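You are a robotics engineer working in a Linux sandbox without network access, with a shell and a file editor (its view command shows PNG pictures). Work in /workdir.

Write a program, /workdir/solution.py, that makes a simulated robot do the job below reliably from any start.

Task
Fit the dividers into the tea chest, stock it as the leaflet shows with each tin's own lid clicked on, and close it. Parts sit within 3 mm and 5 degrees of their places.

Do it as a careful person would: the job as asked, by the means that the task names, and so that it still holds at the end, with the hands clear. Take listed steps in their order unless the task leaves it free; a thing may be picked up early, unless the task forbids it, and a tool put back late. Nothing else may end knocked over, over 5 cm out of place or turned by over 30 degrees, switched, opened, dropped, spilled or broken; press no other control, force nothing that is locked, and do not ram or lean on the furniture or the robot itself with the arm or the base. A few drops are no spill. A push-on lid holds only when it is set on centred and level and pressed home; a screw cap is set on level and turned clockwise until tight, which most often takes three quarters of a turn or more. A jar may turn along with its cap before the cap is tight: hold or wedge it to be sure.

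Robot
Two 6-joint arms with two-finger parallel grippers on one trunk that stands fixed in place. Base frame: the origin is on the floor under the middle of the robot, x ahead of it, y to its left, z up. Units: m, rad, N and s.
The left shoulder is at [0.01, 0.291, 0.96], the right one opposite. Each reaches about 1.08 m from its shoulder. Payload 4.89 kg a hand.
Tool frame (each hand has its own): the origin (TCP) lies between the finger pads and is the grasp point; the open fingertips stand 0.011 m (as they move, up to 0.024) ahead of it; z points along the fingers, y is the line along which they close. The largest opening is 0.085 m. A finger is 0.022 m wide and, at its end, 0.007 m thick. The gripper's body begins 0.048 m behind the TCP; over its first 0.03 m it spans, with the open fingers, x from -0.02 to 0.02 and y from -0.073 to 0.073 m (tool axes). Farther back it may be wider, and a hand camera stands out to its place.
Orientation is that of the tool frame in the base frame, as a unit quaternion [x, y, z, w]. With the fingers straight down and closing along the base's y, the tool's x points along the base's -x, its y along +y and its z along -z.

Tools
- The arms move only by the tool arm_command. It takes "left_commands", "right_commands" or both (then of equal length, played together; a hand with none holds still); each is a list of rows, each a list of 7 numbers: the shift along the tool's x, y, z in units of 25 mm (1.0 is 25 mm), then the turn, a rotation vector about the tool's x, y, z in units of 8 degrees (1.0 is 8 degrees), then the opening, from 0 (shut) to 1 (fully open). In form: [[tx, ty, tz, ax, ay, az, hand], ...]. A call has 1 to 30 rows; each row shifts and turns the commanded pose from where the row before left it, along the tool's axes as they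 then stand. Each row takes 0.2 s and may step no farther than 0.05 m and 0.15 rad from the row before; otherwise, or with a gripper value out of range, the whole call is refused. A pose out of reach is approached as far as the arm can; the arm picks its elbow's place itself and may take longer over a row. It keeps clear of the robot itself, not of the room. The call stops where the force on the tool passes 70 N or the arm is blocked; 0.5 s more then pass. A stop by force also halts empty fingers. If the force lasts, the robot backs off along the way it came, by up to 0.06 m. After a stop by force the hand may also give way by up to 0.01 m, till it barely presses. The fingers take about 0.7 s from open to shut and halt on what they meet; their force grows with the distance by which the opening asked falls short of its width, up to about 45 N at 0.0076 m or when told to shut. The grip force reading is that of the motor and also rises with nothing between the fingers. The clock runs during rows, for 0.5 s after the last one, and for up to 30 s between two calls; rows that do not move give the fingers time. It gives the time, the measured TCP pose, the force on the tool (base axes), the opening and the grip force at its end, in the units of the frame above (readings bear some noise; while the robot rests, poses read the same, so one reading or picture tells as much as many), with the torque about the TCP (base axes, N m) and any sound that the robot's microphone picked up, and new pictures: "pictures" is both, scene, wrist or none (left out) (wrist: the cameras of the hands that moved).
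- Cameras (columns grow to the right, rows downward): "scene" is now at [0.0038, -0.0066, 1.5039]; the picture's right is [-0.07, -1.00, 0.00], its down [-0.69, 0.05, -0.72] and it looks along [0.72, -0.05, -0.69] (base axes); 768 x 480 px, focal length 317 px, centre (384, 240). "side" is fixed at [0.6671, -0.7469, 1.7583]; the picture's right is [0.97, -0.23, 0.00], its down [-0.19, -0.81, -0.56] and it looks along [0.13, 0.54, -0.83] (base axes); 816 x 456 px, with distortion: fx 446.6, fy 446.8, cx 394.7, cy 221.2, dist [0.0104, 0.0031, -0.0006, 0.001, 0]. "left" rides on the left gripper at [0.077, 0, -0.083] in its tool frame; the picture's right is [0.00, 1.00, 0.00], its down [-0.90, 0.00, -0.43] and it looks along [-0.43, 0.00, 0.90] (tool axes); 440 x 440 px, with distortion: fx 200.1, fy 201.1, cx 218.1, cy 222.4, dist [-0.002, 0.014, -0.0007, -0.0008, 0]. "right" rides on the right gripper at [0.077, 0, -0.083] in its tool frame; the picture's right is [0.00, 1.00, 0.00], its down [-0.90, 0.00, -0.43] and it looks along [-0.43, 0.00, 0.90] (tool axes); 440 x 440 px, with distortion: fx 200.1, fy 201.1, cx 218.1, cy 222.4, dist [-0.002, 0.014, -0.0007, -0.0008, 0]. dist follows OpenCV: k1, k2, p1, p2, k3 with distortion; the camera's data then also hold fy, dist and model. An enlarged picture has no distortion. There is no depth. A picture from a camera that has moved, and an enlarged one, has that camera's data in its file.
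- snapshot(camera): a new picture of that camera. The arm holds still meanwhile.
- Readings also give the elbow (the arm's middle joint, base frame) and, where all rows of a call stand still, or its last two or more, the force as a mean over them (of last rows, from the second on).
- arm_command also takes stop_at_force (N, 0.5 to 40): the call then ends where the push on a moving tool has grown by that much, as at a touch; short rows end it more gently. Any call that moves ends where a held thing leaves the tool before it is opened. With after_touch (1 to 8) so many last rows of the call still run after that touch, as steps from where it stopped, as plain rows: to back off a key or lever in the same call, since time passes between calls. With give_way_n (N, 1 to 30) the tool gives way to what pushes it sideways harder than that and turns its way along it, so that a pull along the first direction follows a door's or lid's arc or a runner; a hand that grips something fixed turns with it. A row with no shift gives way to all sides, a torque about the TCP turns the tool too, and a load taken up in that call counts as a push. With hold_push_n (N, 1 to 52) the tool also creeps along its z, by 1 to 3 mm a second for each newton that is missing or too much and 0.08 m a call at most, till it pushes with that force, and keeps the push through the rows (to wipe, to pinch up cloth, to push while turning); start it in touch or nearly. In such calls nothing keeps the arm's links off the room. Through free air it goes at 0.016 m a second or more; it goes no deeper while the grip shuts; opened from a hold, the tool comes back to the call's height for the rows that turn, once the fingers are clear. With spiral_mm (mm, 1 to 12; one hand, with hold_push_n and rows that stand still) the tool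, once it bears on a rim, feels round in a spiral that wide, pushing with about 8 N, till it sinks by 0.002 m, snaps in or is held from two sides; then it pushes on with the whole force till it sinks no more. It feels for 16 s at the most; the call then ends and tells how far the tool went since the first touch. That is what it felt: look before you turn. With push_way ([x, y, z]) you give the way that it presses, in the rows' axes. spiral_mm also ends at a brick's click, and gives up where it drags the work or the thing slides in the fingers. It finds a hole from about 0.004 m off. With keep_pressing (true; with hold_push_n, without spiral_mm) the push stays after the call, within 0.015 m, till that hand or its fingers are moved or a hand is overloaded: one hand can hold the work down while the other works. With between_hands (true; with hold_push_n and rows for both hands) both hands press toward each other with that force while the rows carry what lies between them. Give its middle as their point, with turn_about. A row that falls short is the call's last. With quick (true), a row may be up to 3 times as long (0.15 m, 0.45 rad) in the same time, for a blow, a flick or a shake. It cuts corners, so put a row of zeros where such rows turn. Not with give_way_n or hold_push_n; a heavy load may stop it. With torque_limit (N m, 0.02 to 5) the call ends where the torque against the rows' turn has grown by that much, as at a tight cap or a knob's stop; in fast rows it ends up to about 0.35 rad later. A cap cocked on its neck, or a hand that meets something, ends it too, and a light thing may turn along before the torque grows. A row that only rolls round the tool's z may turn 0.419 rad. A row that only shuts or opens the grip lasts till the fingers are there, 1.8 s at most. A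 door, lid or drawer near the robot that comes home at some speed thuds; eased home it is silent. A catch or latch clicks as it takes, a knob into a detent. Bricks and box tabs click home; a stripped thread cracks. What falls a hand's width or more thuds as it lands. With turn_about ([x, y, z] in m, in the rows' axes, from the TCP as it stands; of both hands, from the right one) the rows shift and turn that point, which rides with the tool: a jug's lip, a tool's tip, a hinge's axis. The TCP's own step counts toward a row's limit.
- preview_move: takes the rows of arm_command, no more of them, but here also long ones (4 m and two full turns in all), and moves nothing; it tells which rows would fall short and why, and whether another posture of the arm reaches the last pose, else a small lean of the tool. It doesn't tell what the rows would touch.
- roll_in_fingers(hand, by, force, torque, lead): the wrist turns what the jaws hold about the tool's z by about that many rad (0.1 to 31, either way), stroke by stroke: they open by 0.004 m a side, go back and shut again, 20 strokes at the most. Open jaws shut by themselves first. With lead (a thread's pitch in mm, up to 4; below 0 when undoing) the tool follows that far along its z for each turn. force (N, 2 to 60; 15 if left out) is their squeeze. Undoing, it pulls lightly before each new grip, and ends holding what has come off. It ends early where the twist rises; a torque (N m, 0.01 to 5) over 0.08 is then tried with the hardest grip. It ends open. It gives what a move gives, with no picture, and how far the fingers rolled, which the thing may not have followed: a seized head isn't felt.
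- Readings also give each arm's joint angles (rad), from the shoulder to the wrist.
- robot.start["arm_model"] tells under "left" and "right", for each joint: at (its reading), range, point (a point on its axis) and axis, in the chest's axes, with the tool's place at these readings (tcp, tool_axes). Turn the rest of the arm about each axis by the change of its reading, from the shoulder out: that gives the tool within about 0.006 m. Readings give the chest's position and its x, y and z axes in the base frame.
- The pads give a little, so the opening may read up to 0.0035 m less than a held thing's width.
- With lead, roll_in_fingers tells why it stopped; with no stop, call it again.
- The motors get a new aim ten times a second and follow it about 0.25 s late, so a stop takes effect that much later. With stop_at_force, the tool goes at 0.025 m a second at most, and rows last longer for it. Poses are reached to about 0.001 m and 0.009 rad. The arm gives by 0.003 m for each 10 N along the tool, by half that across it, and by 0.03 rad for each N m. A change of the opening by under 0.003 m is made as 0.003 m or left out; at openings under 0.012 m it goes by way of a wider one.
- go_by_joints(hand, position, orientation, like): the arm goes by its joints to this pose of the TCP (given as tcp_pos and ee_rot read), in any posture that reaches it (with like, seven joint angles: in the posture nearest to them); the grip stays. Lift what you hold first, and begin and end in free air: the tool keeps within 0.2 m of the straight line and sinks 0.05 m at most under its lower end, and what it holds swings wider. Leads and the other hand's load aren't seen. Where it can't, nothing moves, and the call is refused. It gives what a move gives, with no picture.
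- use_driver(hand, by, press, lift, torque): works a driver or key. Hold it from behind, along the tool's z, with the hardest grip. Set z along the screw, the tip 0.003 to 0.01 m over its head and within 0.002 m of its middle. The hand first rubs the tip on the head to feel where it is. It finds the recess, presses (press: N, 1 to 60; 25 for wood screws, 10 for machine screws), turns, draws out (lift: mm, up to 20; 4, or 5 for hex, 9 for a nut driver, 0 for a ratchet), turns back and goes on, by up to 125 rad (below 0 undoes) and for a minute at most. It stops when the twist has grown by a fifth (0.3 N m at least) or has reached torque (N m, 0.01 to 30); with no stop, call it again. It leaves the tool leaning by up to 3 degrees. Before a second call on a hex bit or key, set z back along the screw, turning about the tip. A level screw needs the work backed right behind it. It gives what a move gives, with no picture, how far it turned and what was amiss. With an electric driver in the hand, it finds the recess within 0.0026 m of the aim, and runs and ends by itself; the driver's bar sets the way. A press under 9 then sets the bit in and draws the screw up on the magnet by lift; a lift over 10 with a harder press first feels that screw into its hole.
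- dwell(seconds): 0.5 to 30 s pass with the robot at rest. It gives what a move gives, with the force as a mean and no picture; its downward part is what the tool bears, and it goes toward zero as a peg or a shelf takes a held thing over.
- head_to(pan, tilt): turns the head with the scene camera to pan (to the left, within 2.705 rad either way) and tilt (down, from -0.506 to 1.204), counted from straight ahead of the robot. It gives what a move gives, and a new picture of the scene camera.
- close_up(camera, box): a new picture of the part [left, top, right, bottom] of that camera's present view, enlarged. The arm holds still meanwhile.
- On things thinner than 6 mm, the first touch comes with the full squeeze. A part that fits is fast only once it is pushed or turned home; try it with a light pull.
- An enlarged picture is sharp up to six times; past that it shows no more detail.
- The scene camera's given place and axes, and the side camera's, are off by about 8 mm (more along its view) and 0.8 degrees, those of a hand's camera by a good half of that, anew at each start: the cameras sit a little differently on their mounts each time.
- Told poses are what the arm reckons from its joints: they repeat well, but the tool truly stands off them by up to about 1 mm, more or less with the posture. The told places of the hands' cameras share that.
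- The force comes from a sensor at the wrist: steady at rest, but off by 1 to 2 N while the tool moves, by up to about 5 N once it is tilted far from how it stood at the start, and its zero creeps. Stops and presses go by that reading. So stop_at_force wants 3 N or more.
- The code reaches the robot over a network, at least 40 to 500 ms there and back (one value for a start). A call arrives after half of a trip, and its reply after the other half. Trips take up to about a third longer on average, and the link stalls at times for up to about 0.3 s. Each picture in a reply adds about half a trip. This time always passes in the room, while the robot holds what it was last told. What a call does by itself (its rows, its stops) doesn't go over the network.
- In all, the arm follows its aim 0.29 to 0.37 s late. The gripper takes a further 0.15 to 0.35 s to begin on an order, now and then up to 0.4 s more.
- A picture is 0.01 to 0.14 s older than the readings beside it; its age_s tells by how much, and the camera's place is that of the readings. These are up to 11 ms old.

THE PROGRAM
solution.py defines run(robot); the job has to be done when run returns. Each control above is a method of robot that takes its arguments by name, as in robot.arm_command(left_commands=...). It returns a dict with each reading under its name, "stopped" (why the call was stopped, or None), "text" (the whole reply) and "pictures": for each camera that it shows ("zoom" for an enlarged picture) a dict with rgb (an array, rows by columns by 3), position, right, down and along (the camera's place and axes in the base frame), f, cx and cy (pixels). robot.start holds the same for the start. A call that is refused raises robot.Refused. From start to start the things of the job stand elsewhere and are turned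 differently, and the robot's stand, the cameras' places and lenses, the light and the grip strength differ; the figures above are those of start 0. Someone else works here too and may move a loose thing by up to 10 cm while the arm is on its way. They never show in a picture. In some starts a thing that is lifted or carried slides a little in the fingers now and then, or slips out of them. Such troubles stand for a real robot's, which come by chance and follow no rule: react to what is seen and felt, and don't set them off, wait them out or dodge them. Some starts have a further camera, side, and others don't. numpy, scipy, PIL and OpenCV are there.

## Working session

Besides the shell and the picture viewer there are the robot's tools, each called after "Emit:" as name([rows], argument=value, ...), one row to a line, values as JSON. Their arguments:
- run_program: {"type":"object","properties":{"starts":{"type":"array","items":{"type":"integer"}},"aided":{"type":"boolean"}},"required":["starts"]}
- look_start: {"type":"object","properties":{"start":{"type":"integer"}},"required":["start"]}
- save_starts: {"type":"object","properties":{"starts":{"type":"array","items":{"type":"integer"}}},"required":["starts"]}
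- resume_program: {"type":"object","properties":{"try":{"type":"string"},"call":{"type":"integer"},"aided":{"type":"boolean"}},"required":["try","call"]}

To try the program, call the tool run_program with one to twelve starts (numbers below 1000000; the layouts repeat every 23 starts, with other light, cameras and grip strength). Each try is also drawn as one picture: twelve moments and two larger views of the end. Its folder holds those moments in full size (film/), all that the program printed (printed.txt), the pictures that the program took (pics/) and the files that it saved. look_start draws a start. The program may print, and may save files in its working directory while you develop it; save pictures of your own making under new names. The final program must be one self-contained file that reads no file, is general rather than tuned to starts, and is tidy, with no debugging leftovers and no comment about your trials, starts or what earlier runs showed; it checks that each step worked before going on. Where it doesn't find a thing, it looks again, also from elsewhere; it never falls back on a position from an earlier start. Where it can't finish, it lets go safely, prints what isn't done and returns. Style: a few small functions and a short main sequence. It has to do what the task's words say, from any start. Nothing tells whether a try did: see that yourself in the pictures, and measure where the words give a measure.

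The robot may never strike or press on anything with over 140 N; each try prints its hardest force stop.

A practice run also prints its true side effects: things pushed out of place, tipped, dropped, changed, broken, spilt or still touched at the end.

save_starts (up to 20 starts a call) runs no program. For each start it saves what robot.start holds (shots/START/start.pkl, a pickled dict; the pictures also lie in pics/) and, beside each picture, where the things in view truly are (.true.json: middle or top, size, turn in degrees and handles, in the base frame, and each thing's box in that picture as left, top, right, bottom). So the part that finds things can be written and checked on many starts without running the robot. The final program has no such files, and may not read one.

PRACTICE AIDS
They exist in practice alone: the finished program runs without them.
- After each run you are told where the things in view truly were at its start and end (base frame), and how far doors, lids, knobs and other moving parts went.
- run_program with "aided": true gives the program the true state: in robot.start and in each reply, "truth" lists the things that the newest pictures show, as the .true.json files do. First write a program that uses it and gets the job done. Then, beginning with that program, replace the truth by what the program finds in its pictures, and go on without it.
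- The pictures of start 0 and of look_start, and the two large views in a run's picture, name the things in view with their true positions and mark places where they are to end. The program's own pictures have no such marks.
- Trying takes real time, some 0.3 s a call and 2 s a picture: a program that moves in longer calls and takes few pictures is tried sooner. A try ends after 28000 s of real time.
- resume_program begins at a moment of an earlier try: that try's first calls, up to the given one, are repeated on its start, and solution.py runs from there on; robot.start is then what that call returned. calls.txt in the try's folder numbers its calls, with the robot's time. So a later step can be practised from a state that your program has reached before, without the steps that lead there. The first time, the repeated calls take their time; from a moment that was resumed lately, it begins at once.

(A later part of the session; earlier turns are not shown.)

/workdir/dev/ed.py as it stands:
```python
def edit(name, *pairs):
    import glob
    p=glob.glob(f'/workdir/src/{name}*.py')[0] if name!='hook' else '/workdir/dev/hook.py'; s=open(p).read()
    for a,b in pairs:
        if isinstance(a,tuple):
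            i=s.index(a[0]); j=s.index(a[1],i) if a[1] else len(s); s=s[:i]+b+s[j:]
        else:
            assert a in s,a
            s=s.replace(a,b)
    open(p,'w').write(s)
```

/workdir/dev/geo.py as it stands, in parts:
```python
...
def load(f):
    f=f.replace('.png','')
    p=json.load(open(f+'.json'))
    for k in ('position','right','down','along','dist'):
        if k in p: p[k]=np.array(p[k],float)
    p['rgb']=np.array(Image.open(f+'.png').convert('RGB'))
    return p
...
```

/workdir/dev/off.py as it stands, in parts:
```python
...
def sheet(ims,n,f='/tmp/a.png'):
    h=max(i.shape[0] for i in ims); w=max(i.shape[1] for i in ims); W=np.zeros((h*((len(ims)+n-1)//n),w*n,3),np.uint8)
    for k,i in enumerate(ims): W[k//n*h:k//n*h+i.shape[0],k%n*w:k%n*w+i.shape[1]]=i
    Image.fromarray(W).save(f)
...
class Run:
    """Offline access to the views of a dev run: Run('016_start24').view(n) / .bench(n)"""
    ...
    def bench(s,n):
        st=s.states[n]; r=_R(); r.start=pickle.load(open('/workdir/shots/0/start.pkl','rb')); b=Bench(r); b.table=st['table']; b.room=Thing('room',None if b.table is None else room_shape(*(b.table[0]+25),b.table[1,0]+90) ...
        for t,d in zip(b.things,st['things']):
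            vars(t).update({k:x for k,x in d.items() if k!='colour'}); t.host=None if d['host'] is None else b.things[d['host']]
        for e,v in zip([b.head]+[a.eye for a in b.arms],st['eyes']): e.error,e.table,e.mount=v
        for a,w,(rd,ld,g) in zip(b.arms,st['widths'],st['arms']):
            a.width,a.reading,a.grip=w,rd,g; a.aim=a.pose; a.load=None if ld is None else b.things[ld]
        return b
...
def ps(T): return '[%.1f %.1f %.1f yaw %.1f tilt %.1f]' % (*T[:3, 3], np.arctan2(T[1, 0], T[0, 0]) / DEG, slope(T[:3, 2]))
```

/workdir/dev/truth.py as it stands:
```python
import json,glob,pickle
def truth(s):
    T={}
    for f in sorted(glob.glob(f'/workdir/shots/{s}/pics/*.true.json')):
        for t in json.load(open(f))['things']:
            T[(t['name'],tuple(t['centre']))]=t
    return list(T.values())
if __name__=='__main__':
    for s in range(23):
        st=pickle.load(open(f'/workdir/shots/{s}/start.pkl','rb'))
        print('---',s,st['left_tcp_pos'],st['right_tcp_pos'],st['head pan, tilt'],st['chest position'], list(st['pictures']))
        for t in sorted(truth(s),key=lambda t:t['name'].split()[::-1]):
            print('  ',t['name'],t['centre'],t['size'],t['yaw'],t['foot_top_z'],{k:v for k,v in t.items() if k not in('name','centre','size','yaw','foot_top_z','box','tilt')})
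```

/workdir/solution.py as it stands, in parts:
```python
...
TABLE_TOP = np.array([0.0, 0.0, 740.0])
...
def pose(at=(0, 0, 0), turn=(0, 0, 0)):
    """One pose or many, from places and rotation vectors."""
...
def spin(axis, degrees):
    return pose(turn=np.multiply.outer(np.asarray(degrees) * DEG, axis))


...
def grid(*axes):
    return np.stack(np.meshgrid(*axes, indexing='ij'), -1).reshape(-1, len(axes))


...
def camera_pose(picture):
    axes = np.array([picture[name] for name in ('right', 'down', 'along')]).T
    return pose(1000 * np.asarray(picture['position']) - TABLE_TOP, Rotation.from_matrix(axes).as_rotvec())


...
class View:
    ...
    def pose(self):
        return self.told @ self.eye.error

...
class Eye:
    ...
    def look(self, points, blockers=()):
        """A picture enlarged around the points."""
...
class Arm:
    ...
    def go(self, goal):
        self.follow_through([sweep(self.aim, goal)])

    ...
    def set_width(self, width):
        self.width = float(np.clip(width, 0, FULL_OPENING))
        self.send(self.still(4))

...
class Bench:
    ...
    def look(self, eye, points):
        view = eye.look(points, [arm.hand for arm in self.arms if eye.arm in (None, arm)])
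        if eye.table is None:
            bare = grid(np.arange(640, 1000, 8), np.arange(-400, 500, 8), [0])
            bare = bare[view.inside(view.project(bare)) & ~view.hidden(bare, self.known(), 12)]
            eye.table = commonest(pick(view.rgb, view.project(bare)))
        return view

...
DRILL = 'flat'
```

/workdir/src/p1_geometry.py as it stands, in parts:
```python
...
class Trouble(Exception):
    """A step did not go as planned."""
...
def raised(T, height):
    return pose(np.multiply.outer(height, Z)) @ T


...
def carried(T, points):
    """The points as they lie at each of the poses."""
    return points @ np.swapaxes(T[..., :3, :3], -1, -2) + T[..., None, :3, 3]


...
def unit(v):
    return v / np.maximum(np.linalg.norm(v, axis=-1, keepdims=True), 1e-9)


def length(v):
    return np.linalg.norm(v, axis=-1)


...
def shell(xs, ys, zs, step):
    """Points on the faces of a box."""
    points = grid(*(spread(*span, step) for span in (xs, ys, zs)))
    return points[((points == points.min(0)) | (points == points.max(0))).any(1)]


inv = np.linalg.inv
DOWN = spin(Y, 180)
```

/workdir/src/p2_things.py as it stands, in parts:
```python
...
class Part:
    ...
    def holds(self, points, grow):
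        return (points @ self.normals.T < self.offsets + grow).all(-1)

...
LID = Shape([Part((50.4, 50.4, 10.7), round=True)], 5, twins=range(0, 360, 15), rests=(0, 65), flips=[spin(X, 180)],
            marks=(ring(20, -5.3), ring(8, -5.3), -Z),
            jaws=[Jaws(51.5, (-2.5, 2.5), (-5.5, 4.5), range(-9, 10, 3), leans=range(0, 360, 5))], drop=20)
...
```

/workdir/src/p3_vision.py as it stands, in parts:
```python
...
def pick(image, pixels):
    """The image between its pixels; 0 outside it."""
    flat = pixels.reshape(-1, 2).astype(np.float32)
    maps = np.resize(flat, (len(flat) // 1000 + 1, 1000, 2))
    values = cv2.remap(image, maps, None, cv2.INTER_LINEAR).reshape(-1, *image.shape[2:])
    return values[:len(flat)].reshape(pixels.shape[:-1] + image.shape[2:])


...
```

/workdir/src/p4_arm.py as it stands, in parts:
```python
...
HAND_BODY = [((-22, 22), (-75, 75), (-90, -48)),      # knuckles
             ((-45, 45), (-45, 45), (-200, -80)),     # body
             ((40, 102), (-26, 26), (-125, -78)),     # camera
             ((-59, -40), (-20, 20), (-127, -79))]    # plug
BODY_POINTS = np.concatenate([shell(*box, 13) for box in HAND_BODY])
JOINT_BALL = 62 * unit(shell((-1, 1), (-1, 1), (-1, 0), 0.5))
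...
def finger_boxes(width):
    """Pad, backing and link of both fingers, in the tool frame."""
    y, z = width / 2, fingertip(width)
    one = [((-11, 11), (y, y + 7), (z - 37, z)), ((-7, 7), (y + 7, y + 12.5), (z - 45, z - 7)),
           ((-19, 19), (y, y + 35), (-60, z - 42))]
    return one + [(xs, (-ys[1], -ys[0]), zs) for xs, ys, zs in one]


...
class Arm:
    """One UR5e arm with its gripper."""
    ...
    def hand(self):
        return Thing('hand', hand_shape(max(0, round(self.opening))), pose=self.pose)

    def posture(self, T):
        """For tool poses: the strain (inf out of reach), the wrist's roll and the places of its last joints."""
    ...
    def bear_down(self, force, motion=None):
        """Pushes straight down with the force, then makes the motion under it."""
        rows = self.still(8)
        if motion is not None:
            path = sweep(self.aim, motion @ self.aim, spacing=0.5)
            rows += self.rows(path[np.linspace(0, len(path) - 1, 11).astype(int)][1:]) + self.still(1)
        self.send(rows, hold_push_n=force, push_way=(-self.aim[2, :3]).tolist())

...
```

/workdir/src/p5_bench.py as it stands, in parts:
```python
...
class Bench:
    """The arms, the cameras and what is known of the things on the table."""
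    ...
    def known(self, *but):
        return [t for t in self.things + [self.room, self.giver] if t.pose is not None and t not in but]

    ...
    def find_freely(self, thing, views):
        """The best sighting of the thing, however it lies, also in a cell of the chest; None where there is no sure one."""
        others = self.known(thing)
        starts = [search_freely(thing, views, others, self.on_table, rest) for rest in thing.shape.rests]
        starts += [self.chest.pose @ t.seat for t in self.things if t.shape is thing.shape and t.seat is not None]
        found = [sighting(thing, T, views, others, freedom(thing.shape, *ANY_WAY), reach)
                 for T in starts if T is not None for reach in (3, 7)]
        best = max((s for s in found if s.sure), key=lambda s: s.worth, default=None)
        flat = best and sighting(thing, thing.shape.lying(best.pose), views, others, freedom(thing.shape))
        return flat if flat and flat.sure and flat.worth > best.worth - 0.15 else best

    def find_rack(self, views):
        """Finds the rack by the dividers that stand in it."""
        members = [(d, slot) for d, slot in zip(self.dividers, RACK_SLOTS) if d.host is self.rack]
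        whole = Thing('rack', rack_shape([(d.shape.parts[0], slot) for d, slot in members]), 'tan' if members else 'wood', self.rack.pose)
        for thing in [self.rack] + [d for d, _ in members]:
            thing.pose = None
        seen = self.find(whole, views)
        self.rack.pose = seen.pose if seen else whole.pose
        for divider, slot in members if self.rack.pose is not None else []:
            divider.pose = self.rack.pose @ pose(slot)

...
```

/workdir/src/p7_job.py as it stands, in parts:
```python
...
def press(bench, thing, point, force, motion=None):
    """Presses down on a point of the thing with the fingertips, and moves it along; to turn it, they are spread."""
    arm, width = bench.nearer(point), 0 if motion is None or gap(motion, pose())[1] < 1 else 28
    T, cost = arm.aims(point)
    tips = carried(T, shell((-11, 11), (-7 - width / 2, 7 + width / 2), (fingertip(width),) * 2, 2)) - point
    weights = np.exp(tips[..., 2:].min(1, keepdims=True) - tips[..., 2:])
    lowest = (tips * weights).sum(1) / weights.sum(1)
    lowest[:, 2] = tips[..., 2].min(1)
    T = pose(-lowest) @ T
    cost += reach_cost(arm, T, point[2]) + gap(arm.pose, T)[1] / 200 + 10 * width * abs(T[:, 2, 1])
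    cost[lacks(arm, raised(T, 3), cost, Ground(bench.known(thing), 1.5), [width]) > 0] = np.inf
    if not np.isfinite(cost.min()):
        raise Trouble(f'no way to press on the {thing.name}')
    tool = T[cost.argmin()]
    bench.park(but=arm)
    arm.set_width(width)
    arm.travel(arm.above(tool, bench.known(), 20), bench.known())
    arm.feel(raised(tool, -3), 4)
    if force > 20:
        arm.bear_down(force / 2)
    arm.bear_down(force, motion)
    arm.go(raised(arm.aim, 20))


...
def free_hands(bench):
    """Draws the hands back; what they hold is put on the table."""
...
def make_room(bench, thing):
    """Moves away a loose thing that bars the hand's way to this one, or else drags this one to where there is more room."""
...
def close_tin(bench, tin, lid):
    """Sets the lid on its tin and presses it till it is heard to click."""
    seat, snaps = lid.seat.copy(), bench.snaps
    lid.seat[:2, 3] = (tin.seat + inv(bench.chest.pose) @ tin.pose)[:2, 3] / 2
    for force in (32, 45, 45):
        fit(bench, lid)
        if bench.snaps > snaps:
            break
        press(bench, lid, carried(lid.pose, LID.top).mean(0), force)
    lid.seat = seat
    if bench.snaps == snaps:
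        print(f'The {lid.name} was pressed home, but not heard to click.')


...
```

```bash
cd /workdir; for s in 75 80; do echo == $s; dev/ev 022_start$s | tail -40; done; grep -c "DRILL OK" runs/022*/log.txt
```

```text
== 75
246 take TROUBLE no way to take the short divider 2
246 make_room short divider 2
246 make_room TROUBLE the short divider 2 is out of reach
246 find_again short divider 2
256 seek -> [885.5 81.5 31.2 y-121.7 t0.3]
256 take TROUBLE no way to take the short divider 2
256 make_room short divider 2
256 make_room TROUBLE the short divider 2 is out of reach
256 find_again short divider 2
266 seek -> [885.8 81.6 30.4 y-121.8 t0.5]
266 take TROUBLE no way to take the short divider 2
266 make_room short divider 2
266 make_room TROUBLE the short divider 2 is out of reach
266 find_again short divider 2
276 seek -> [886.2 81.6 30.5 y-121.6 t1.4]
276 take TROUBLE no way to take the short divider 2
276 make_room short divider 2
276 make_room TROUBLE the short divider 2 is out of reach
276 find_again short divider 2
286 seek -> [885.1 80.0 30.6 y-121.7 t1.2]
286 take TROUBLE no way to take the short divider 2
286 make_room short divider 2
286 make_room TROUBLE the short divider 2 is out of reach
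286 find_again short divider 2
296 seek -> [885.8 80.8 30.9 y-121.0 t2.1]
296 take TROUBLE no way to take the short divider 2
296 make_room short divider 2
296 make_room TROUBLE the short divider 2 is out of reach
296 find_again short divider 2
306 seek -> [885.4 80.3 30.5 y-121.4 t1.7]
306 take TROUBLE no way to take the short divider 2
306 make_room short divider 2
306 make_room TROUBLE the short divider 2 is out of reach
306 find_again short divider 2
316 seek -> [884.8 80.5 32.4 y-121.6 t0.5]
316 take TROUBLE no way to take the short divider 2
316 make_room short divider 2
316 make_room TROUBLE the short divider 2 is out of reach
316 DRILL FAILED the short divider 2 could not be fitted
319 END
== 80
191 find_again short divider 1
201 seek -> [797.5 -55.0 2.0 y31.4 t90.0]
201 take TROUBLE no way to take the short divider 1
201 make_room short divider 1
211 take TROUBLE the short divider 1 is not where it was
211 find_again short divider 1
227 seek -> [813.8 -57.6 2.0 y-148.6 t90.0]
243 hand_over right
285 find_again short divider 2
295 seek -> [737.8 -50.8 2.0 y37.6 t90.0]
297 take TROUBLE no way to take the short divider 2
297 make_room short divider 2
307 take TROUBLE the short divider 2 is not where it was
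307 find_again short divider 2
323 seek -> [737.9 -50.9 2.0 y-142.3 t90.0]
323 take TROUBLE no way to take the short divider 2
323 make_room short divider 2
333 take TROUBLE the short divider 2 is not where it was
333 find_again short divider 2
349 seek -> [737.8 -50.8 2.0 y-142.5 t90.0]
349 take TROUBLE no way to take the short divider 2
349 make_room short divider 2
359 take TROUBLE the short divider 2 is not where it was
359 find_again short divider 2
375 seek -> [737.8 -51.0 2.0 y-142.5 t90.0]
375 take TROUBLE no way to take the short divider 2
375 make_room short divider 2
385 take TROUBLE the short divider 2 is not where it was
385 find_again short divider 2
401 seek -> [737.8 -50.9 2.0 y-142.5 t90.0]
401 take TROUBLE no way to take the short divider 2
401 make_room short divider 2
411 take TROUBLE the short divider 2 is not where it was
411 find_again short divider 2
427 seek -> [737.8 -50.8 2.0 y-142.4 t90.0]
427 take TROUBLE no way to take the short divider 2
427 make_room short divider 2
437 take TROUBLE the short divider 2 is not where it was
437 DRILL FAILED the short divider 2 could not be fitted
440 END
runs/022_start75/log.txt:4
runs/022_start76/log.txt:6
runs/022_start77/log.txt:5
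runs/022_start78/log.txt:6
runs/022_start79/log.txt:6
runs/022_start80/log.txt:5
```

```bash
cd /workdir && dev/ev 022_start75 0 246; echo; dev/ev 022_start77; echo; W=190 dev/lg 022_start80 295 325 'see \[[0-9]+, '; grep -n "STOP" runs/022_start80/log.txt | grep -v "as much" | cut -c1-200
```

```text
47 find_again long divider
57 seek -> [793.2 -77.8 2.0 y-92.5 t90.0]
66 hand_over right
104 DRILL FAILED the short divider 1 slipped out
113 take TROUBLE the short divider 1 is not where it was
113 find_again short divider 1
123 seek -> [757.0 430.3 22.0 y-98.6 t0.0]
182 find_again short divider 2
198 seek -> [885.5 80.8 29.8 y-121.7 t0.4]
206 find_again short divider 2
216 seek -> [885.9 81.4 32.3 y-121.6 t2.1]
216 take TROUBLE no way to take the short divider 2
216 make_room short divider 2
216 make_room TROUBLE the short divider 2 is out of reach
216 find_again short divider 2
226 seek -> [885.4 80.9 30.7 y-121.8 t0.7]
226 take TROUBLE no way to take the short divider 2
226 make_room short divider 2
226 make_room TROUBLE the short divider 2 is out of reach
226 find_again short divider 2
236 seek -> [884.9 79.1 29.6 y-121.7 t1.3]
236 take TROUBLE no way to take the short divider 2
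236 make_room short divider 2
236 make_room TROUBLE the short divider 2 is out of reach
236 find_again short divider 2
246 seek -> [885.2 80.4 29.4 y-121.7 t0.3]
246 take TROUBLE no way to take the short divider 2
246 make_room short divider 2
246 make_room TROUBLE the short divider 2 is out of reach
246 find_again short divider 2

43 DRILL FAILED no way for the left arm
91 find_again short divider 1
101 seek -> [719.3 -89.8 2.0 y37.5 t90.0]
112 hand_over right
140 seek -> [829.3 293.8 22.0 y-0.6 t0.0]
177 find_again short divider 2
187 seek -> [697.0 -88.0 2.0 y63.3 t90.0]
196 hand_over right
224 seek -> [840.2 294.3 22.0 y-0.6 t0.0]
251 END

295 mark_votes -> [0.0, 3.0]
295 seek -> [737.8 -50.8 2.0 y37.6 t90.0]
295 DRILL OK
295 fit short divider 2 cpu 199 pics 110
295 survey 
297 survey -> []
297 take short divider 2[737.8 -50.8 2.0 y37.6 t90.0]
297 best TROUBLE no way to take the short divider 2
297 take TROUBLE no way to take the short divider 2
297 make_room short divider 2
297 press short divider 2 at [-0. -2. 0.] force 5 drag (array([130.4, -34.9, 0. ]), np.float64(0.0))
300 STOP r14 the force on the tool changed by as much as was asked; the comm [0.0, -0.3, -0.2] [0.1, -0.3, 0.1]
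300 feel -> short 12.8 err [ 0.3 0. 12.8] 0.24 F [0.1, -0.3, 0.1] twist -0.00
302 take short divider 2[868.2 -85.7 2.0 y37.6 t90.0]
302 best -> right cost 32.0 t0 open 60 final False
305 see [109] short divider 2 [865.1 -75.0 2.0 y35.6 t90.0] moved 11.2 2.0 fill -0.97 edges 0.04 
307 take TROUBLE the short divider 2 is not where it was
307 find_again short divider 2 cpu 210 pics 114
307 free_hands 
310 survey 
311 survey -> ['short divider 2']
311 seek short divider 2(array([868.2, -85.7, 2. ]),)
323 mark_votes -> [0.0, -2.17]
323 seek -> [737.9 -50.9 2.0 y-142.3 t90.0]
323 take short divider 2[737.9 -50.9 2.0 y-142.3 t90.0]
323 best TROUBLE no way to take the short divider 2
323 take TROUBLE no way to take the short divider 2
323 make_room short divider 2
323 press short divider 2 at [ 0. 2. -0.] force 5 drag (array([130.4, -34.9, 0. ]), np.float64(0.0))
488: 353 1021.5        STOP stopped in row 17 (right hand): the force on the tool passed its limit at 70 N (the readings ar [-0.2, -0.1, -0.1] [-1.3, 1.8, 3.3]
```

```bash
cd /workdir && W=150 dev/lg 022_start75 113 206 'feel|STOP|hover|grip ch|onward' | cut -c1-150 | tail -60
```

```text
165 see [62, 63] tea chest [836.0 112.1 37.0 y147.8] moved 4.1 0.2 fill 0.82 edges 0.65 
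168 see [65] tea chest [836.3 111.8 37.0 y147.8] moved 0.4 0.0 fill 0.87 edges 0.70 
170 see [66, 67] tea chest [836.2 111.8 37.0 y147.8] moved 0.3 0.0 fill 0.82 edges 0.65 
170 see [66, 67] tea chest [836.2 111.8 37.0 y147.8] moved 4.4 0.3 fill 0.82 edges 0.64 
170 see [66, 67] tea chest [836.2 111.8 37.0 y147.8] moved 4.4 0.3 fill 0.82 edges 0.64 
170 see [66, 67] tea chest [836.2 111.8 37.0 y147.8] moved 4.4 0.4 fill 0.82 edges 0.64 
170 see [66, 67] tea chest [836.2 111.8 37.0 y147.8] moved 4.4 0.4 fill 0.82 edges 0.64 
171 see [64, 68] short divider 1 [886.3 80.5 28.8 y58.2 t1.9] moved 2.0 1.9 fill 0.90 edges 0.95 
171 remedy -> short divider 1 off [-0.5 -0.2 -1. ] proud -0.5 turn 1.8 ok 
171 DRILL OK
171 DRILL topple short divider 2
171 survey 
173 survey -> []
173 take short divider 2[719.1 437.7 28.0 y-97.9]
173 best -> left cost 4.7 t0 open 20 F
176 see [70] rack [739.7 435.3 0.0 y-98.4] moved 3.8 0.5 fill 0.68 edges 0.79 
176 see [70] short divider 2 [722.9 437.8 28.0 y-98.4] moved 0.0 0.0 fill 0.97 edges 0.72 
176 best -> left cost 4.3 t0 open 20 F
179 take -> opening 4.0 force 24.5 grip [28.7 0.0 20.7 y180.0 t180.0]
182 find_again short divider 2 cpu 120 pics 73
182 free_hands 
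185 survey 
186 survey -> ['short divider 2']
186 seek short divider 2(array([719.8, 29.7, 55. ]),)
192 see [72, 73, 74] short divider 2 [728.3 45.1 2.0 y-58.3 t89.9] moved 2.7 4.4 fill 0.93 edges 0.54 
192 see [72, 73, 74] short divider 2 [728.3 45.1 2.0 y-58.4 t89.7] moved 2.6 4.3 fill 0.93 edges 0.54 
192 see [72, 73, 74] short divider 2 [728.2 45.1 2.0 y121.6 t89.7] moved 3.0 4.5 fill 0.93 edges 0.54 
192 see [72, 73, 74] short divider 2 [728.2 45.1 2.0 y121.6 t89.8] moved 3.0 4.7 fill 0.93 edges 0.55 
192 see [72, 73, 74] short divider 2 [885.1 80.0 29.0 y-121.6 t0.7] moved 1.4 0.9 fill 0.89 edges 0.02 
192 see [72, 73, 74] short divider 2 [885.3 80.9 30.0 y-121.6 t2.0] moved 0.1 2.1 fill 0.90 edges 0.91 
192 see [72, 73, 74] short divider 2 [830.8 114.6 29.1 y-118.1 t1.0] moved 6.3 4.2 fill -0.16 edges 0.13 
192 see [72, 73, 74] short divider 2 [833.4 108.3 21.1 y-116.6 t7.7] moved 10.0 9.6 fill -0.12 edges 0.13 
192 see [72, 73, 74] short divider 2 [785.1 143.9 33.5 y-123.3 t1.1] moved 4.3 1.6 fill -0.16 edges 0.17 
192 see [72, 73, 74] short divider 2 [785.9 143.5 30.8 y-123.5 t1.6] moved 1.8 2.1 fill -0.15 edges 0.18 
192 see [72, 73, 74] short divider 2 [885.3 80.9 22.0 y-121.6] moved 0.0 0.0 fill 0.86 edges 0.00 
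198 see [75, 76, 77] short divider 2 [728.6 43.6 1.8 y-58.8 t89.8] moved 3.6 2.4 fill 0.89 edges 0.55 
198 see [75, 76, 77] short divider 2 [728.5 43.6 1.6 y-58.5 t89.6] moved 3.6 2.1 fill 0.89 edges 0.59 
198 see [75, 76, 77] short divider 2 [728.4 43.6 1.5 y-58.5 t90.0] moved 3.6 2.2 fill 0.89 edges 0.56 
198 see [75, 76, 77] short divider 2 [728.5 43.6 1.6 y-58.6 t90.0] moved 3.6 2.2 fill 0.89 edges 0.56 
198 see [75, 76, 77] short divider 2 [885.4 80.8 29.8 y-121.8 t0.4] moved 0.2 0.5 fill 0.84 edges 0.94 
198 see [75, 76, 77] short divider 2 [885.5 80.8 29.8 y-121.7 t0.4] moved 0.2 0.6 fill 0.85 edges 0.94 
198 see [75, 76, 77] short divider 2 [836.2 110.5 25.0 y-123.5 t2.7] moved 5.2 3.0 fill -0.22 edges 0.14 
198 see [75, 76, 77] short divider 2 [837.0 110.2 25.2 y-123.5 t4.0] moved 5.1 4.2 fill -0.23 edges 0.14 
198 see [75, 76, 77] short divider 2 [789.3 143.1 27.5 y-121.7 t1.1] moved 3.2 1.2 fill -0.22 edges 0.12 
198 see [75, 76, 77] short divider 2 [791.7 141.6 24.2 y-122.0 t0.4] moved 7.4 0.5 fill -0.22 edges 0.11 
198 see [75, 76, 77] short divider 2 [885.5 80.8 22.0 y-121.7] moved 0.0 0.0 fill 0.72 edges 0.00 
198 mark_votes -> [0.0, 0.0]
198 seek -> [885.5 80.8 29.8 y-121.7 t0.4]
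198 DRILL OK
198 fit short divider 2 cpu 132 pics 80
200 see [78] tea chest [836.1 111.8 37.0 y147.8] moved 0.3 0.0 fill 0.88 edges 0.66 
202 see [79, 80] tea chest [836.1 111.8 37.0 y147.8] moved 0.3 0.0 fill 0.83 edges 0.63 
202 see [79, 80] tea chest [836.1 111.8 37.0 y147.8] moved 4.7 0.1 fill 0.83 edges 0.62 
202 see [79, 80] tea chest [836.1 111.8 37.0 y147.8] moved 4.7 0.1 fill 0.83 edges 0.61 
202 see [79, 80] tea chest [836.0 111.8 37.0 y-32.2] moved 4.8 0.0 fill 0.83 edges 0.62 
202 see [79, 80] tea chest [836.0 111.8 37.0 y-32.2] moved 4.8 0.0 fill 0.83 edges 0.62 
205 see [82] tea chest [836.4 111.6 37.0 y147.8] moved 0.4 0.0 fill 0.85 edges 0.71 
206 see [81, 83] short divider 2 [885.5 78.7 28.6 y-121.6 t2.3] moved 2.3 1.9 fill 0.90 edges 0.00 
206 find_again short divider 2 cpu 135 pics 86
206 free_hands 
```

```bash
cd /workdir && W=190 dev/lg 022_start80 349 356 'see \[[0-9]+, '; grep -n "^ *35[0-4]" runs/022_start80/calls.txt | cut -c1-250; ls runs/022_start80/film
```

```text
349 mark_votes -> [-2.19, 0.0]
349 seek -> [737.8 -50.8 2.0 y-142.5 t90.0]
349 take short divider 2[737.8 -50.8 2.0 y-142.5 t90.0]
349 best TROUBLE no way to take the short divider 2
349 take TROUBLE no way to take the short divider 2
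349 make_room short divider 2
349 press short divider 2 at [-0. 2. -0.] force 5 drag (array([130.4, -34.9, 0. ]), np.float64(0.0))
352 STOP r15 the force on the tool changed by as much as was asked; the comm [-0.3, -0.5, 0.1] [0.3, -0.2, 0.3]
352 feel -> short 10.4 err [-0. -0.9 10.4] 0.65 F [0.3, -0.2, 0.3] twist 0.07
353 STOP r17 the force on the tool passed its limit at 70 N (the readings ar [-0.2, -0.1, -0.1] [-1.3, 1.8, 3.3]
354 take short divider 2[868.2 -85.8 2.0 y-142.5 t90.0]
354 best -> right cost 31.9 t0 open 60 final False
350:350 1011.1 s arm_command
351:351 1013.5 s arm_command
352:352 1017.4 s arm_command
353:353 1021.5 s arm_command
354:354 1023.0 s arm_command
00_0s.png
01_40s.png
02_87s.png
03_140s.png
04_206s.png
05_294s.png
06_378s.png
07_535s.png
08_735s.png
09_918s.png
10_1071s.png
11_1248s.png
```

```bash
cd /workdir && cat > /tmp/t1.py <<'E'
import sys; sys.path.insert(0,'/workdir/dev')
from off import *
exec(open('/workdir/src/p7_job.py').read())
R=Run('022_start80'); 
n=[i for i,s in enumerate(R.states) if s['call']<=297][-1]
b=R.bench(n); t=b.dividers[2]; print(ps(t.pose), ps(b.chest.pose))
class Stop(Exception): pass
def feel(s,goal,force,via=()):
    T=raised(goal,3); print(s.side, ps(T@DOWN), T[:3,:3].round(2))
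    for i,box in enumerate(finger_boxes(0)+HAND_BODY):
        p=carried(inv(b.chest.pose)@T,shell(*box,2)); d=np.maximum(abs(p[:,:2])-(125,67),0); dist=length(np.c_[d,np.maximum(p[:,2]-37,0)])
        j=dist.argmin(); print(i,box,'dist %.1f'%dist[j],'tool pt',shell(*box,2)[j],'chest pt',p[j])
    print(s.posture(T)[2]); raise Stop
Arm.feel=feel; Arm.travel=lambda *a:None; Arm.set_width=lambda *a:None; Bench.park=lambda *a,**k:None
try: make_room(b,t)
except Stop: pass
E
python3 /tmp/t1.py
```

```text
[737.8 -50.8 2.0 yaw 37.6 tilt 90.0] [745.3 74.6 37.0 yaw -153.5 tilt 0.0]
right [737.8 -50.8 28.2 yaw -1.4 tilt 0.0] [[-1.    0.02  0.  ]
 [ 0.02  1.   -0.  ]
 [-0.    0.   -1.  ]]
0 ((-11, 11), (0.0, 7.0), (np.float64(-12.77334537123457), np.float64(24.22665462876543))) dist 30.6 tool pt [ 11.     7.   -12.77] chest pt [69.08 97.61  4.  ]
1 ((-7, 7), (7.0, 12.5), (np.float64(-20.77334537123457), np.float64(17.22665462876543))) dist 27.6 tool pt [  7.    12.5  -20.77] chest pt [62.97 94.61 12.  ]
2 ((-19, 19), (0.0, 35.0), (-60, np.float64(-17.77334537123457))) dist 2.1 tool pt [ 19.    35.   -44.64] chest pt [63.05 69.11 35.87]
3 ((-11, 11), (-7.0, -0.0), (np.float64(-12.77334537123457), np.float64(24.22665462876543))) dist 36.8 tool pt [ 11.    -0.   -12.77] chest pt [ 72.35 103.79   4.  ]
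4 ((-7, 7), (-12.5, -7.0), (np.float64(-20.77334537123457), np.float64(17.22665462876543))) dist 44.9 tool pt [  7.    -7.   -20.77] chest pt [ 72.09 111.85  12.  ]
5 ((-19, 19), (-35.0, -0.0), (-60, np.float64(-17.77334537123457))) dist 33.1 tool pt [ 19.    -0.   -44.64] chest pt [ 79.42 100.05  35.87]
6 ((-22, 22), (-75, 75), (-90, -48)) dist 2.2 tool pt [-22.  61. -48.] chest pt [14.65 65.31 39.23]
7 ((-45, 45), (-45, 45), (-200, -80)) dist 34.2 tool pt [  5.  45. -80.] chest pt [46.   66.82 71.23]
8 ((40, 102), (-26, 26), (-125, -78)) dist 32.2 tool pt [ 42.  26. -78.] chest pt [87.59 66.31 69.23]
9 ((-59, -40), (-20, 20), (-127, -79)) dist 54.3 tool pt [-40.  20. -79.] chest pt [ 17.92 109.97  70.23]
[[ 737.79  -50.8   270.23]
 [ 643.    -82.65  270.23]
 [ 685.67 -209.67  270.23]
 [ 604.32 -237.    263.68]]
```

```bash
cd /workdir && cat src/p*.py > solution.py && cat >> solution.py <<'E'


def run(robot):
    import pickle
    b = Bench(robot); arm = b.arms[0]; out = []
    arm.go(pose((420, 30, 420)) @ spin(Y, -45) @ DOWN)
    for w in (0, 20, 44, 60):
        arm.set_width(w)
        v = b.head.look(carried(arm.pose, grid([0], [-90, 90], [-100, 30])))
        out.append((w, arm.opening, arm.pose, v.told, v.f, v.centre, v.rgb))
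    pickle.dump(out, open('hand.pkl', 'wb'))
E
```

```text
(no output)
```

Emit:
run_program(starts=[0])

```text
start 0: the program ran to its end; ended at 12 s after 9 calls; force stops 0; side effects: none; picture: runs/023_start0/film.png
truly, at the start (base frame, m): tea chest middle [0.788, 0.068, 0.777], turned -10.0 degrees; long divider middle [0.78, 0.322, 0.768], turned -101.0 degrees; short divider middle [0.68, 0.342, 0.768], turned -101.0 degrees; short divider middle [0.714, 0.335, 0.768], turned -101.0 degrees; short divider middle [0.747, 0.329, 0.768], turned -101.0 degrees; red tea tin middle [0.986, 0.108, 0.768], turned 157.0 degrees; green tea tin middle [0.806, -0.309, 0.768], turned -64.0 degrees; blue tea tin middle [0.953, -0.533, 0.768], turned -168.0 degrees; yellow tea tin middle [0.707, -0.375, 0.768], turned -111.0 degrees; teal tea bag carton middle [0.795, -0.094, 0.77], turned 114.0 degrees; white tea bag carton middle [0.705, -0.206, 0.77], turned -81.0 degrees; purple tea bag carton middle [1.021, -0.331, 0.77], turned -22.0 degrees; orange tea bag carton middle [0.799, -0.529, 0.77], turned -147.0 degrees; tea chest lid middle [1.067, 0.326, 0.757], turned 134.0 degrees; red tin lid middle [1.104, -0.459, 0.745], turned -172.0 degrees; green tin lid middle [0.914, -0.094, 0.745], turned 131.0 degrees
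truly, at the end (base frame, m): tea chest middle [0.788, 0.068, 0.777], turned -10.0 degrees; long divider middle [0.78, 0.322, 0.768], turned -101.0 degrees; short divider middle [0.68, 0.342, 0.768], turned -101.0 degrees; short divider middle [0.714, 0.335, 0.768], turned -101.0 degrees; short divider middle [0.747, 0.329, 0.768], turned -101.0 degrees; red tea tin middle [0.986, 0.108, 0.768], turned 157.0 degrees; green tea tin middle [0.806, -0.309, 0.768], turned -64.0 degrees; blue tea tin middle [0.953, -0.533, 0.768], turned -168.0 degrees; yellow tea tin middle [0.707, -0.375, 0.768], turned -111.0 degrees; teal tea bag carton middle [0.795, -0.094, 0.77], turned 114.0 degrees; white tea bag carton middle [0.705, -0.206, 0.77], turned -81.0 degrees; purple tea bag carton middle [1.021, -0.331, 0.77], turned -22.0 degrees; orange tea bag carton middle [0.799, -0.529, 0.77], turned -147.0 degrees; tea chest lid middle [1.067, 0.326, 0.757], turned 134.0 degrees; red tin lid middle [1.104, -0.459, 0.745], turned -172.0 degrees; green tin lid middle [0.914, -0.094, 0.745], turned 131.0 degrees
```

```bash
cd /workdir && cat > /tmp/t2.py <<'E'
import sys; sys.path.insert(0,'/workdir/dev')
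from off import *
ims=[]
for w,op,T,C,f,c,rgb in pickle.load(open('runs/023_start0/hand.pkl','rb'))[:3]:
    ys=np.arange(-90,90,.33); zs=np.arange(30,-100,-.33); g=grid(zs,ys,[0.])[:,[2,1,0]]
    q=(carried(T,g)-C[:3,3])@C[:3,:3]; px=f*q[:,:2]/q[:,2:]+c
    im=np.clip(255*(pick(rgb,px)/255)**.5,0,255).astype(np.uint8).reshape(len(zs),len(ys),3).copy()
    for box in finger_boxes(w)+HAND_BODY[:1]:
        (y0,y1),(z0,z1)=box[1:]; cv2.rectangle(im,(int((y0+90)/.33),int((30-z0)/.33)),(int((y1+90)/.33),int((30-z1)/.33)),(0,255,255),1)
    ims.append(im); print(w,op,unit(C[:3,3]-T[:3,3])@T[:3,:3])
sheet(ims,3)
E
python3 /tmp/t2.py
```

```text
0 0.0 [ 0.09 -0.07 -0.99]
20 19.900000000000002 [ 0.09 -0.07 -0.99]
44 43.9 [ 0.09 -0.07 -0.99]
```

View /tmp/a.png

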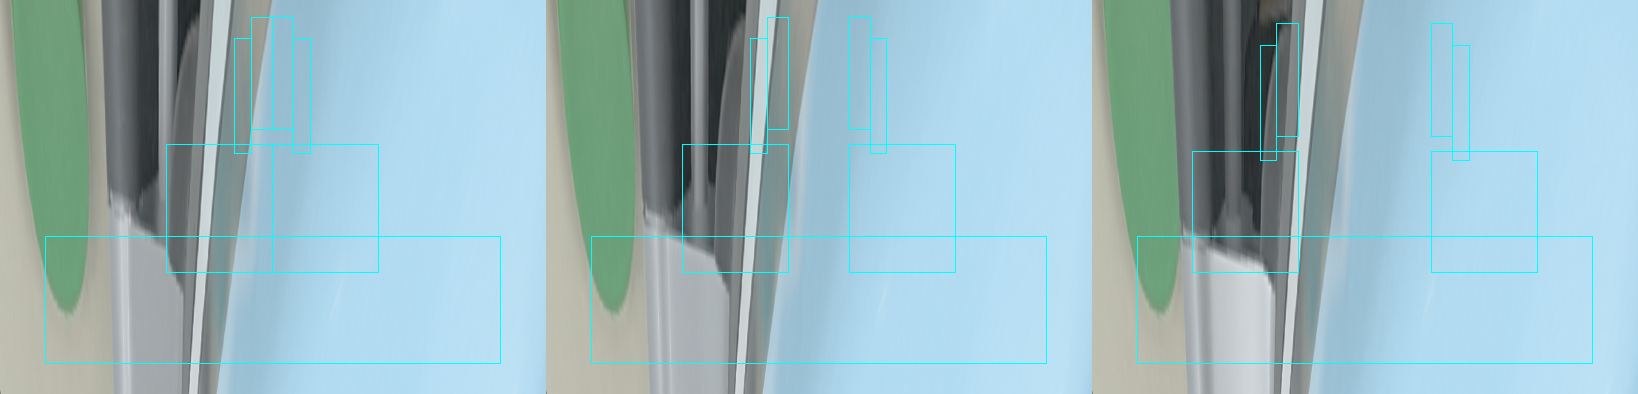

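```bash
cd /workdir && cat src/p*.py > solution.py && cat >> solution.py <<'E'


def run(robot):
    import pickle
    b = Bench(robot); arm = b.arms[0]; out = []
    at = np.array((450., 20, 400)); s = unit(camera_pose(b.head.picture)[:3, 3] - at)
    z = unit(np.cross(s, Z)); z *= -np.sign(z[1])
    for x in (s, -s):
        R = np.array([x, np.cross(z, x), z]).T
        try:
            arm.reading = robot.go_by_joints(hand='left', position=((at + TABLE_TOP) / 1000).tolist(), orientation=Rotation.from_matrix(R).as_quat().tolist())
            break
        except robot.Refused as e:
            print(e)
    arm.aim = arm.pose
    for w in (0, 20, 44, 60):
        arm.set_width(w)
        v = b.head.look(carried(arm.pose, grid([0], [-90, 90], [-100, 30])))
        out.append((w, arm.opening, arm.pose, v.told, v.f, v.centre, v.rgb))
    pickle.dump(out, open('hand.pkl', 'wb'))
E
```

```text
(no output)
```

Emit:
run_program(starts=[0])

```text
start 0: the program ran to its end; ended at 12 s after 9 calls; force stops 0; side effects: none; picture: runs/024_start0/film.png
truly, at the start (base frame, m): tea chest middle [0.788, 0.068, 0.777], turned -10.0 degrees; long divider middle [0.78, 0.322, 0.768], turned -101.0 degrees; short divider middle [0.68, 0.342, 0.768], turned -101.0 degrees; short divider middle [0.714, 0.335, 0.768], turned -101.0 degrees; short divider middle [0.747, 0.329, 0.768], turned -101.0 degrees; red tea tin middle [0.986, 0.108, 0.768], turned 157.0 degrees; green tea tin middle [0.806, -0.309, 0.768], turned -64.0 degrees; blue tea tin middle [0.953, -0.533, 0.768], turned -168.0 degrees; yellow tea tin middle [0.707, -0.375, 0.768], turned -111.0 degrees; teal tea bag carton middle [0.795, -0.094, 0.77], turned 114.0 degrees; white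 tea bag carton middle [0.705, -0.206, 0.77], turned -81.0 degrees; purple tea bag carton middle [1.021, -0.331, 0.77], turned -22.0 degrees; orange tea bag carton middle [0.799, -0.529, 0.77], turned -147.0 degrees; tea chest lid middle [1.067, 0.326, 0.757], turned 134.0 degrees; red tin lid middle [1.104, -0.459, 0.745], turned -172.0 degrees; green tin lid middle [0.914, -0.094, 0.745], turned 131.0 degrees
truly, at the end (base frame, m): tea chest middle [0.788, 0.068, 0.777], turned -10.0 degrees; long divider middle [0.78, 0.322, 0.768], turned -101.0 degrees; short divider middle [0.68, 0.342, 0.768], turned -101.0 degrees; short divider middle [0.714, 0.335, 0.768], turned -101.0 degrees; short divider middle [0.747, 0.329, 0.768], turned -101.0 degrees; red tea tin middle [0.986, 0.108, 0.768], turned 157.0 degrees; green tea tin middle [0.806, -0.309, 0.768], turned -64.0 degrees; blue tea tin middle [0.953, -0.533, 0.768], turned -168.0 degrees; yellow tea tin middle [0.707, -0.375, 0.768], turned -111.0 degrees; teal tea bag carton middle [0.795, -0.094, 0.77], turned 114.0 degrees; white tea bag carton middle [0.705, -0.206, 0.77], turned -81.0 degrees; purple tea bag carton middle [1.021, -0.331, 0.77], turned -22.0 degrees; orange tea bag carton middle [0.799, -0.529, 0.77], turned -147.0 degrees; tea chest lid middle [1.067, 0.326, 0.757], turned 134.0 degrees; red tin lid middle [1.104, -0.459, 0.745], turned -172.0 degrees; green tin lid middle [0.914, -0.094, 0.745], turned 131.0 degrees
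```

```bash
cd /workdir && cat runs/024_start0/printed.txt | head; sed -i 's/023_start0/024_start0/' /tmp/t2.py && python3 /tmp/t2.py
```

```text
0 0.0 [1. 0. 0.]
20 19.900000000000002 [1. 0. 0.]
44 43.9 [1. 0. 0.]
```

View /tmp/a.png

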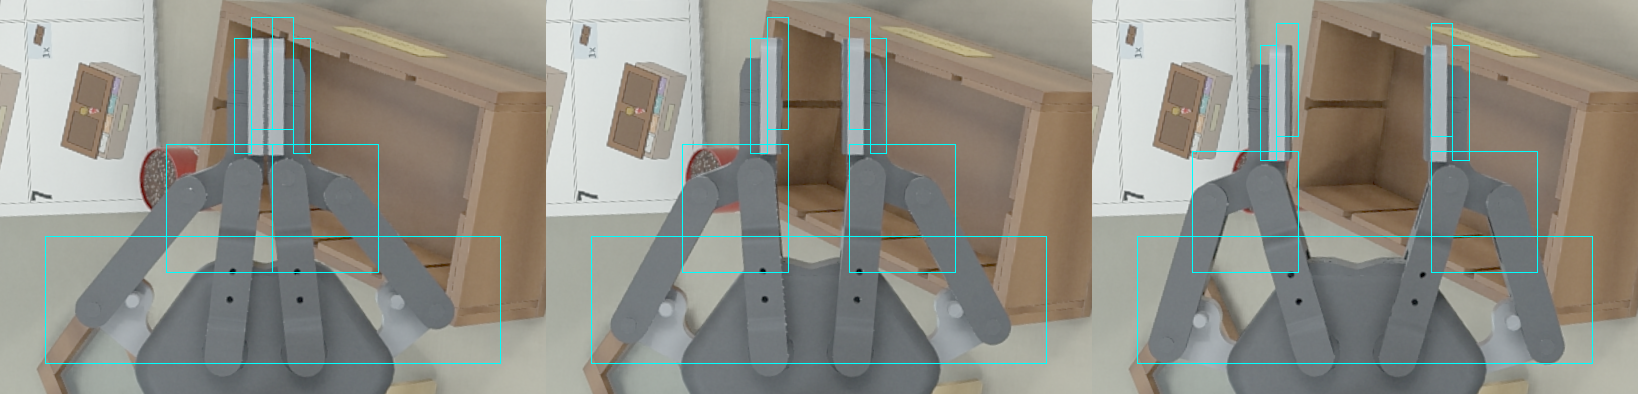

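```bash
cd /workdir && cat runs/02[012]_*/log.txt runs/017*/log.txt | awk '/ press /{p=$0; f=1} f&&/feel ->/{for(i=1;i<=NF;i++) if($i=="short") print $(i+1); f=0}' | sort -n | awk '{a[NR]=$1} END{print NR; for(i=1;i<=5;i++) printf a[i]" "; print ""; print a[int(NR/2)]; for(i=NR-16;i<=NR;i++) printf a[i]" "; print ""}'; dev/ev 022_start77 0 50;  W=170 dev/lg 022_start77 36 44 'see'
```

```text
163
0.6 1.0 1.3 1.3 1.3 
2.9
3.8 3.8 3.9 3.9 3.9 3.9 4.0 4.1 4.1 4.1 10.4 10.5 10.7 10.9 11.9 12.8 14.7 
43 DRILL FAILED no way for the left arm
36 DRILL topple long divider
36 survey 
37 survey -> []
37 take long divider[724.2 405.8 28.0 y-89.8]
37 best -> left cost 1.7 t0 open 20 F
40 best -> left cost 1.3 t0 open 20 F
42 feel -> short 1.2 err [1.1 0.6 0.1] 0.35 F [-0.1, 0.3, 1.1] twist -0.05
43 take -> opening 4.1 force 22.4 grip [-0.7 0.0 22.1 y180.0 t180.0]
43 DRILL FAILED no way for the left arm
43 free_hands 
43 set_down long divider
43 onward -> tool [839.3 294.2 44.1 y-15.0] drop 0.0 final False
```

```bash
cd /workdir && python3 - <<'E'
exec(open('/workdir/dev/ed.py').read())
edit('p4',("""             ((-59, -40), (-20, 20), (-127, -79))]    # plug
""","""             ((-59, -40), (-20, 20), (-127, -79)),    # plug
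             ((-14, 14), (-55, 55), (-48, -38)),      # slanted links
             ((-14, 14), (-45, 45), (-38, -28))]
"""),
("np.linspace(0, len(path) - 1, 11)","np.linspace(0, len(path) - 1, 11 if len(path) < 40 else 22)"))
edit('p7',("""    arm.feel(raised(tool, -3), 4)
""","""    if arm.feel(raised(tool, -3), 4) > 8:
        raise Trouble(f'the fingers met something on their way to the {thing.name}')
"""),
("""        press(bench, lid, carried(lid.pose, LID.top).mean(0), force)
""","""        try:
            press(bench, lid, carried(lid.pose, LID.top).mean(0), force)
        except Trouble:
            free_hands(bench)
"""))
edit('p5',("""        best = max((s for s in found if s.sure), key=lambda s: s.worth, default=None)
""","""        best = max((s for s in found if s.sure and not self.is_other_divider(thing, s.pose)), key=lambda s: s.worth, default=None)
"""),
('''    def find_rack(self, views):
''','''    def is_other_divider(self, thing, T):
        """Whether the thing, at this pose, would lie within a divider whose place is known."""
        return any(other.shape.parts[0].holds(carried(inv(other.pose) @ T, thing.shape.skin), 5).mean() > 0.6
                   for other in self.known(thing) if other in self.dividers)

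    def find_rack(self, views):
'''))
E
python3 /tmp/t1.py; cat dev/t_flat.py | head -50
```

```text
[737.8 -50.8 2.0 yaw 37.6 tilt 90.0] [745.3 74.6 37.0 yaw -153.5 tilt 0.0]
right [737.8 -50.8 28.2 yaw -46.4 tilt 0.0] [[-0.69  0.72  0.  ]
 [ 0.72  0.69 -0.  ]
 [-0.    0.   -1.  ]]
0 ((-11, 11), (0.0, 7.0), (np.float64(-12.77334537123457), np.float64(24.22665462876543))) dist 29.4 tool pt [ 11.     7.   -12.77] chest pt [59.18 96.36  4.  ]
1 ((-7, 7), (7.0, 12.5), (np.float64(-20.77334537123457), np.float64(17.22665462876543))) dist 31.6 tool pt [  7.    12.5  -20.77] chest pt [52.74 98.57 12.  ]
2 ((-19, 19), (0.0, 35.0), (-60, np.float64(-17.77334537123457))) dist 13.5 tool pt [ 19.    35.   -44.64] chest pt [34.77 80.48 35.87]
3 ((-11, 11), (-7.0, -0.0), (np.float64(-12.77334537123457), np.float64(24.22665462876543))) dist 31.4 tool pt [ 11.    -0.   -12.77] chest pt [65.87 98.42  4.  ]
4 ((-7, 7), (-12.5, -7.0), (np.float64(-20.77334537123457), np.float64(17.22665462876543))) dist 37.3 tool pt [  7.    -7.   -20.77] chest pt [ 71.38 104.31  12.  ]
5 ((-19, 19), (-35.0, -0.0), (-60, np.float64(-17.77334537123457))) dist 23.8 tool pt [ 19.    -0.   -44.64] chest pt [68.22 90.78 35.87]
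6 ((-22, 22), (-75, 75), (-90, -48)) dist 2.2 tool pt [ 22.  73. -48.] chest pt [-0.66 66.43 39.23]
7 ((-45, 45), (-45, 45), (-200, -80)) dist 34.2 tool pt [ 31.  43. -80.] chest pt [30.66 66.65 71.23]
8 ((40, 102), (-26, 26), (-125, -78)) dist 32.2 tool pt [ 84. -26. -78.] chest pt [112.2   36.31  69.23]
9 ((-59, -40), (-20, 20), (-127, -79)) dist 81.4 tool pt [-40.  20. -79.] chest pt [ 31.74 141.28  70.23]
10 ((-14, 14), (-55, 55), (-48, -38)) dist 12.4 tool pt [ 14.  55. -44.] chest pt [14.19 79.37 35.23]
11 ((-14, 14), (-45, 45), (-38, -28)) dist 15.3 tool pt [ 14.  45. -38.] chest pt [23.74 82.31 29.23]
[[ 737.79  -50.8   270.23]
 [ 643.    -82.65  270.23]
 [ 685.67 -209.67  270.23]
 [ 604.32 -237.    263.68]]
exec(open('/workdir/dev/t_plan.py').read().replace("'t_plan' in sys.argv[0]","0"))
def setarm(a,T,w):
    a.reading={**a.reading,a.side+'_tcp_pos':(T[:3,3]+TABLE_TOP)/1000,a.side+'_ee_rot':Rotation.from_matrix(T[:3,:3]).as_quat(),a.side+'_opening':w/1000}; a.aim=a.pose; a.width=w
rng=np.random.default_rng(int(sys.argv[1]))
for trial in range(int(sys.argv[2])):
    s=int(rng.integers(23)); b,order=mkbench(s); k=int(rng.integers(4)); t=b.dividers[k]
    for d in b.dividers[:k]: d.pose=b.chest.pose@d.seat; d.host=b.chest
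    for d in b.dividers[k+1:]: d.host=b.rack
    G=Ground(b.known(t),1); src=t.at.copy(); t.host=None
    while True:
        u=rng.random(); at=(src*(1-u)+b.chest.at*u+rng.normal(0,50,3))*(1,1,0)
        t.pose=pose(at)@spin(Z,rng.uniform(0,360))@t.shape.rests[1]@t.shape.twins[rng.integers(2)]
        if G.at(carried(t.pose,t.shape.skin)).max()==0 and b.on_table(t.corners,25).all(): break
    out='%2d %s %s:'%(s,t.name[:5],ps(t.pose)); t0=time.time()
    for step in range(6):
        try: p=Planner(b,t).best()
        except NoRoom:
            loose=sorted((x for x in b.known(t) if x.shape.jaws and x.host is None),key=lambda x:length(x.at-t.at))
            x=next((x for n,x in enumerate(loose[:4],1) if Planner(b,t,without=loose[:n]).effort()<np.inf),None)
            if x is None:
                w=Planner(b,t).drag()
                if w is None: out+=' STUCK'; break
                hit=max(G.at(carried(pose(w*f)@t.pose,t.shape.skin)).max() for f in(.2,.4,.6,.8,1))
                t.pose=pose(w)@t.pose; out+=' drag%s%s'%(w[:2].round(),' HIT' if hit else ''); continue
            try: q=Planner(b,x).best()
            except NoRoom: out+=' cannot move '+x.name; break
            a=q.arm; a.load,a.jaws,a.grip=x,q.jaws,inv(q.grasp); old=x.at.copy(); tool,d,_=Planner(b,x).onward(a,False); x.pose=raised(tool,-d)@a.grip; a.load=None
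            out+=' move %s %.0f'%(x.name,length(x.at-old)); G=Ground(b.known(t),1); continue
        a=p.arm; a.load,a.jaws,a.grip=t,p.jaws,inv(p.grasp); setarm(a,p.tool,44)
        tool,d,direct=Planner(b,t).onward(a,True)
        out+=' %s x%.0f cost %.0f'%(a.side,p.grasp[0,3],p.cost)
        if not direct: out+=' NO MEET'; break
        if a.route(p.tool,tool,a.ground(b.known()),a.outline()) is None: out+=' NO ROUTE %s'%(a.route(a.home,tool,a.ground(b.known()),a.outline()) is not None)
        setarm(a,tool,44); t.pose=tool@a.grip; b.giver.shape,b.giver.pose,t.host=hand_shape(44,4),tool,b.giver
        try: q=Planner(b,t).best(); out+=' -> %s x%.0f cost %.0f final %s at %s'%(q.arm.side,q.grasp[0,3],q.cost,q.final,t.at.round())
        except NoRoom: o=b.arms[a is b.arms[0]]; out+=' NO TAKE %s tool %s d %.0f takings %.0f'%(ps(t.pose),ps(tool@DOWN),d,Planner(b,t).takings(o,t.shape.jaws[0])[0].min())
        break
    print(out,'%.0fs'%(time.time()-t0))
```

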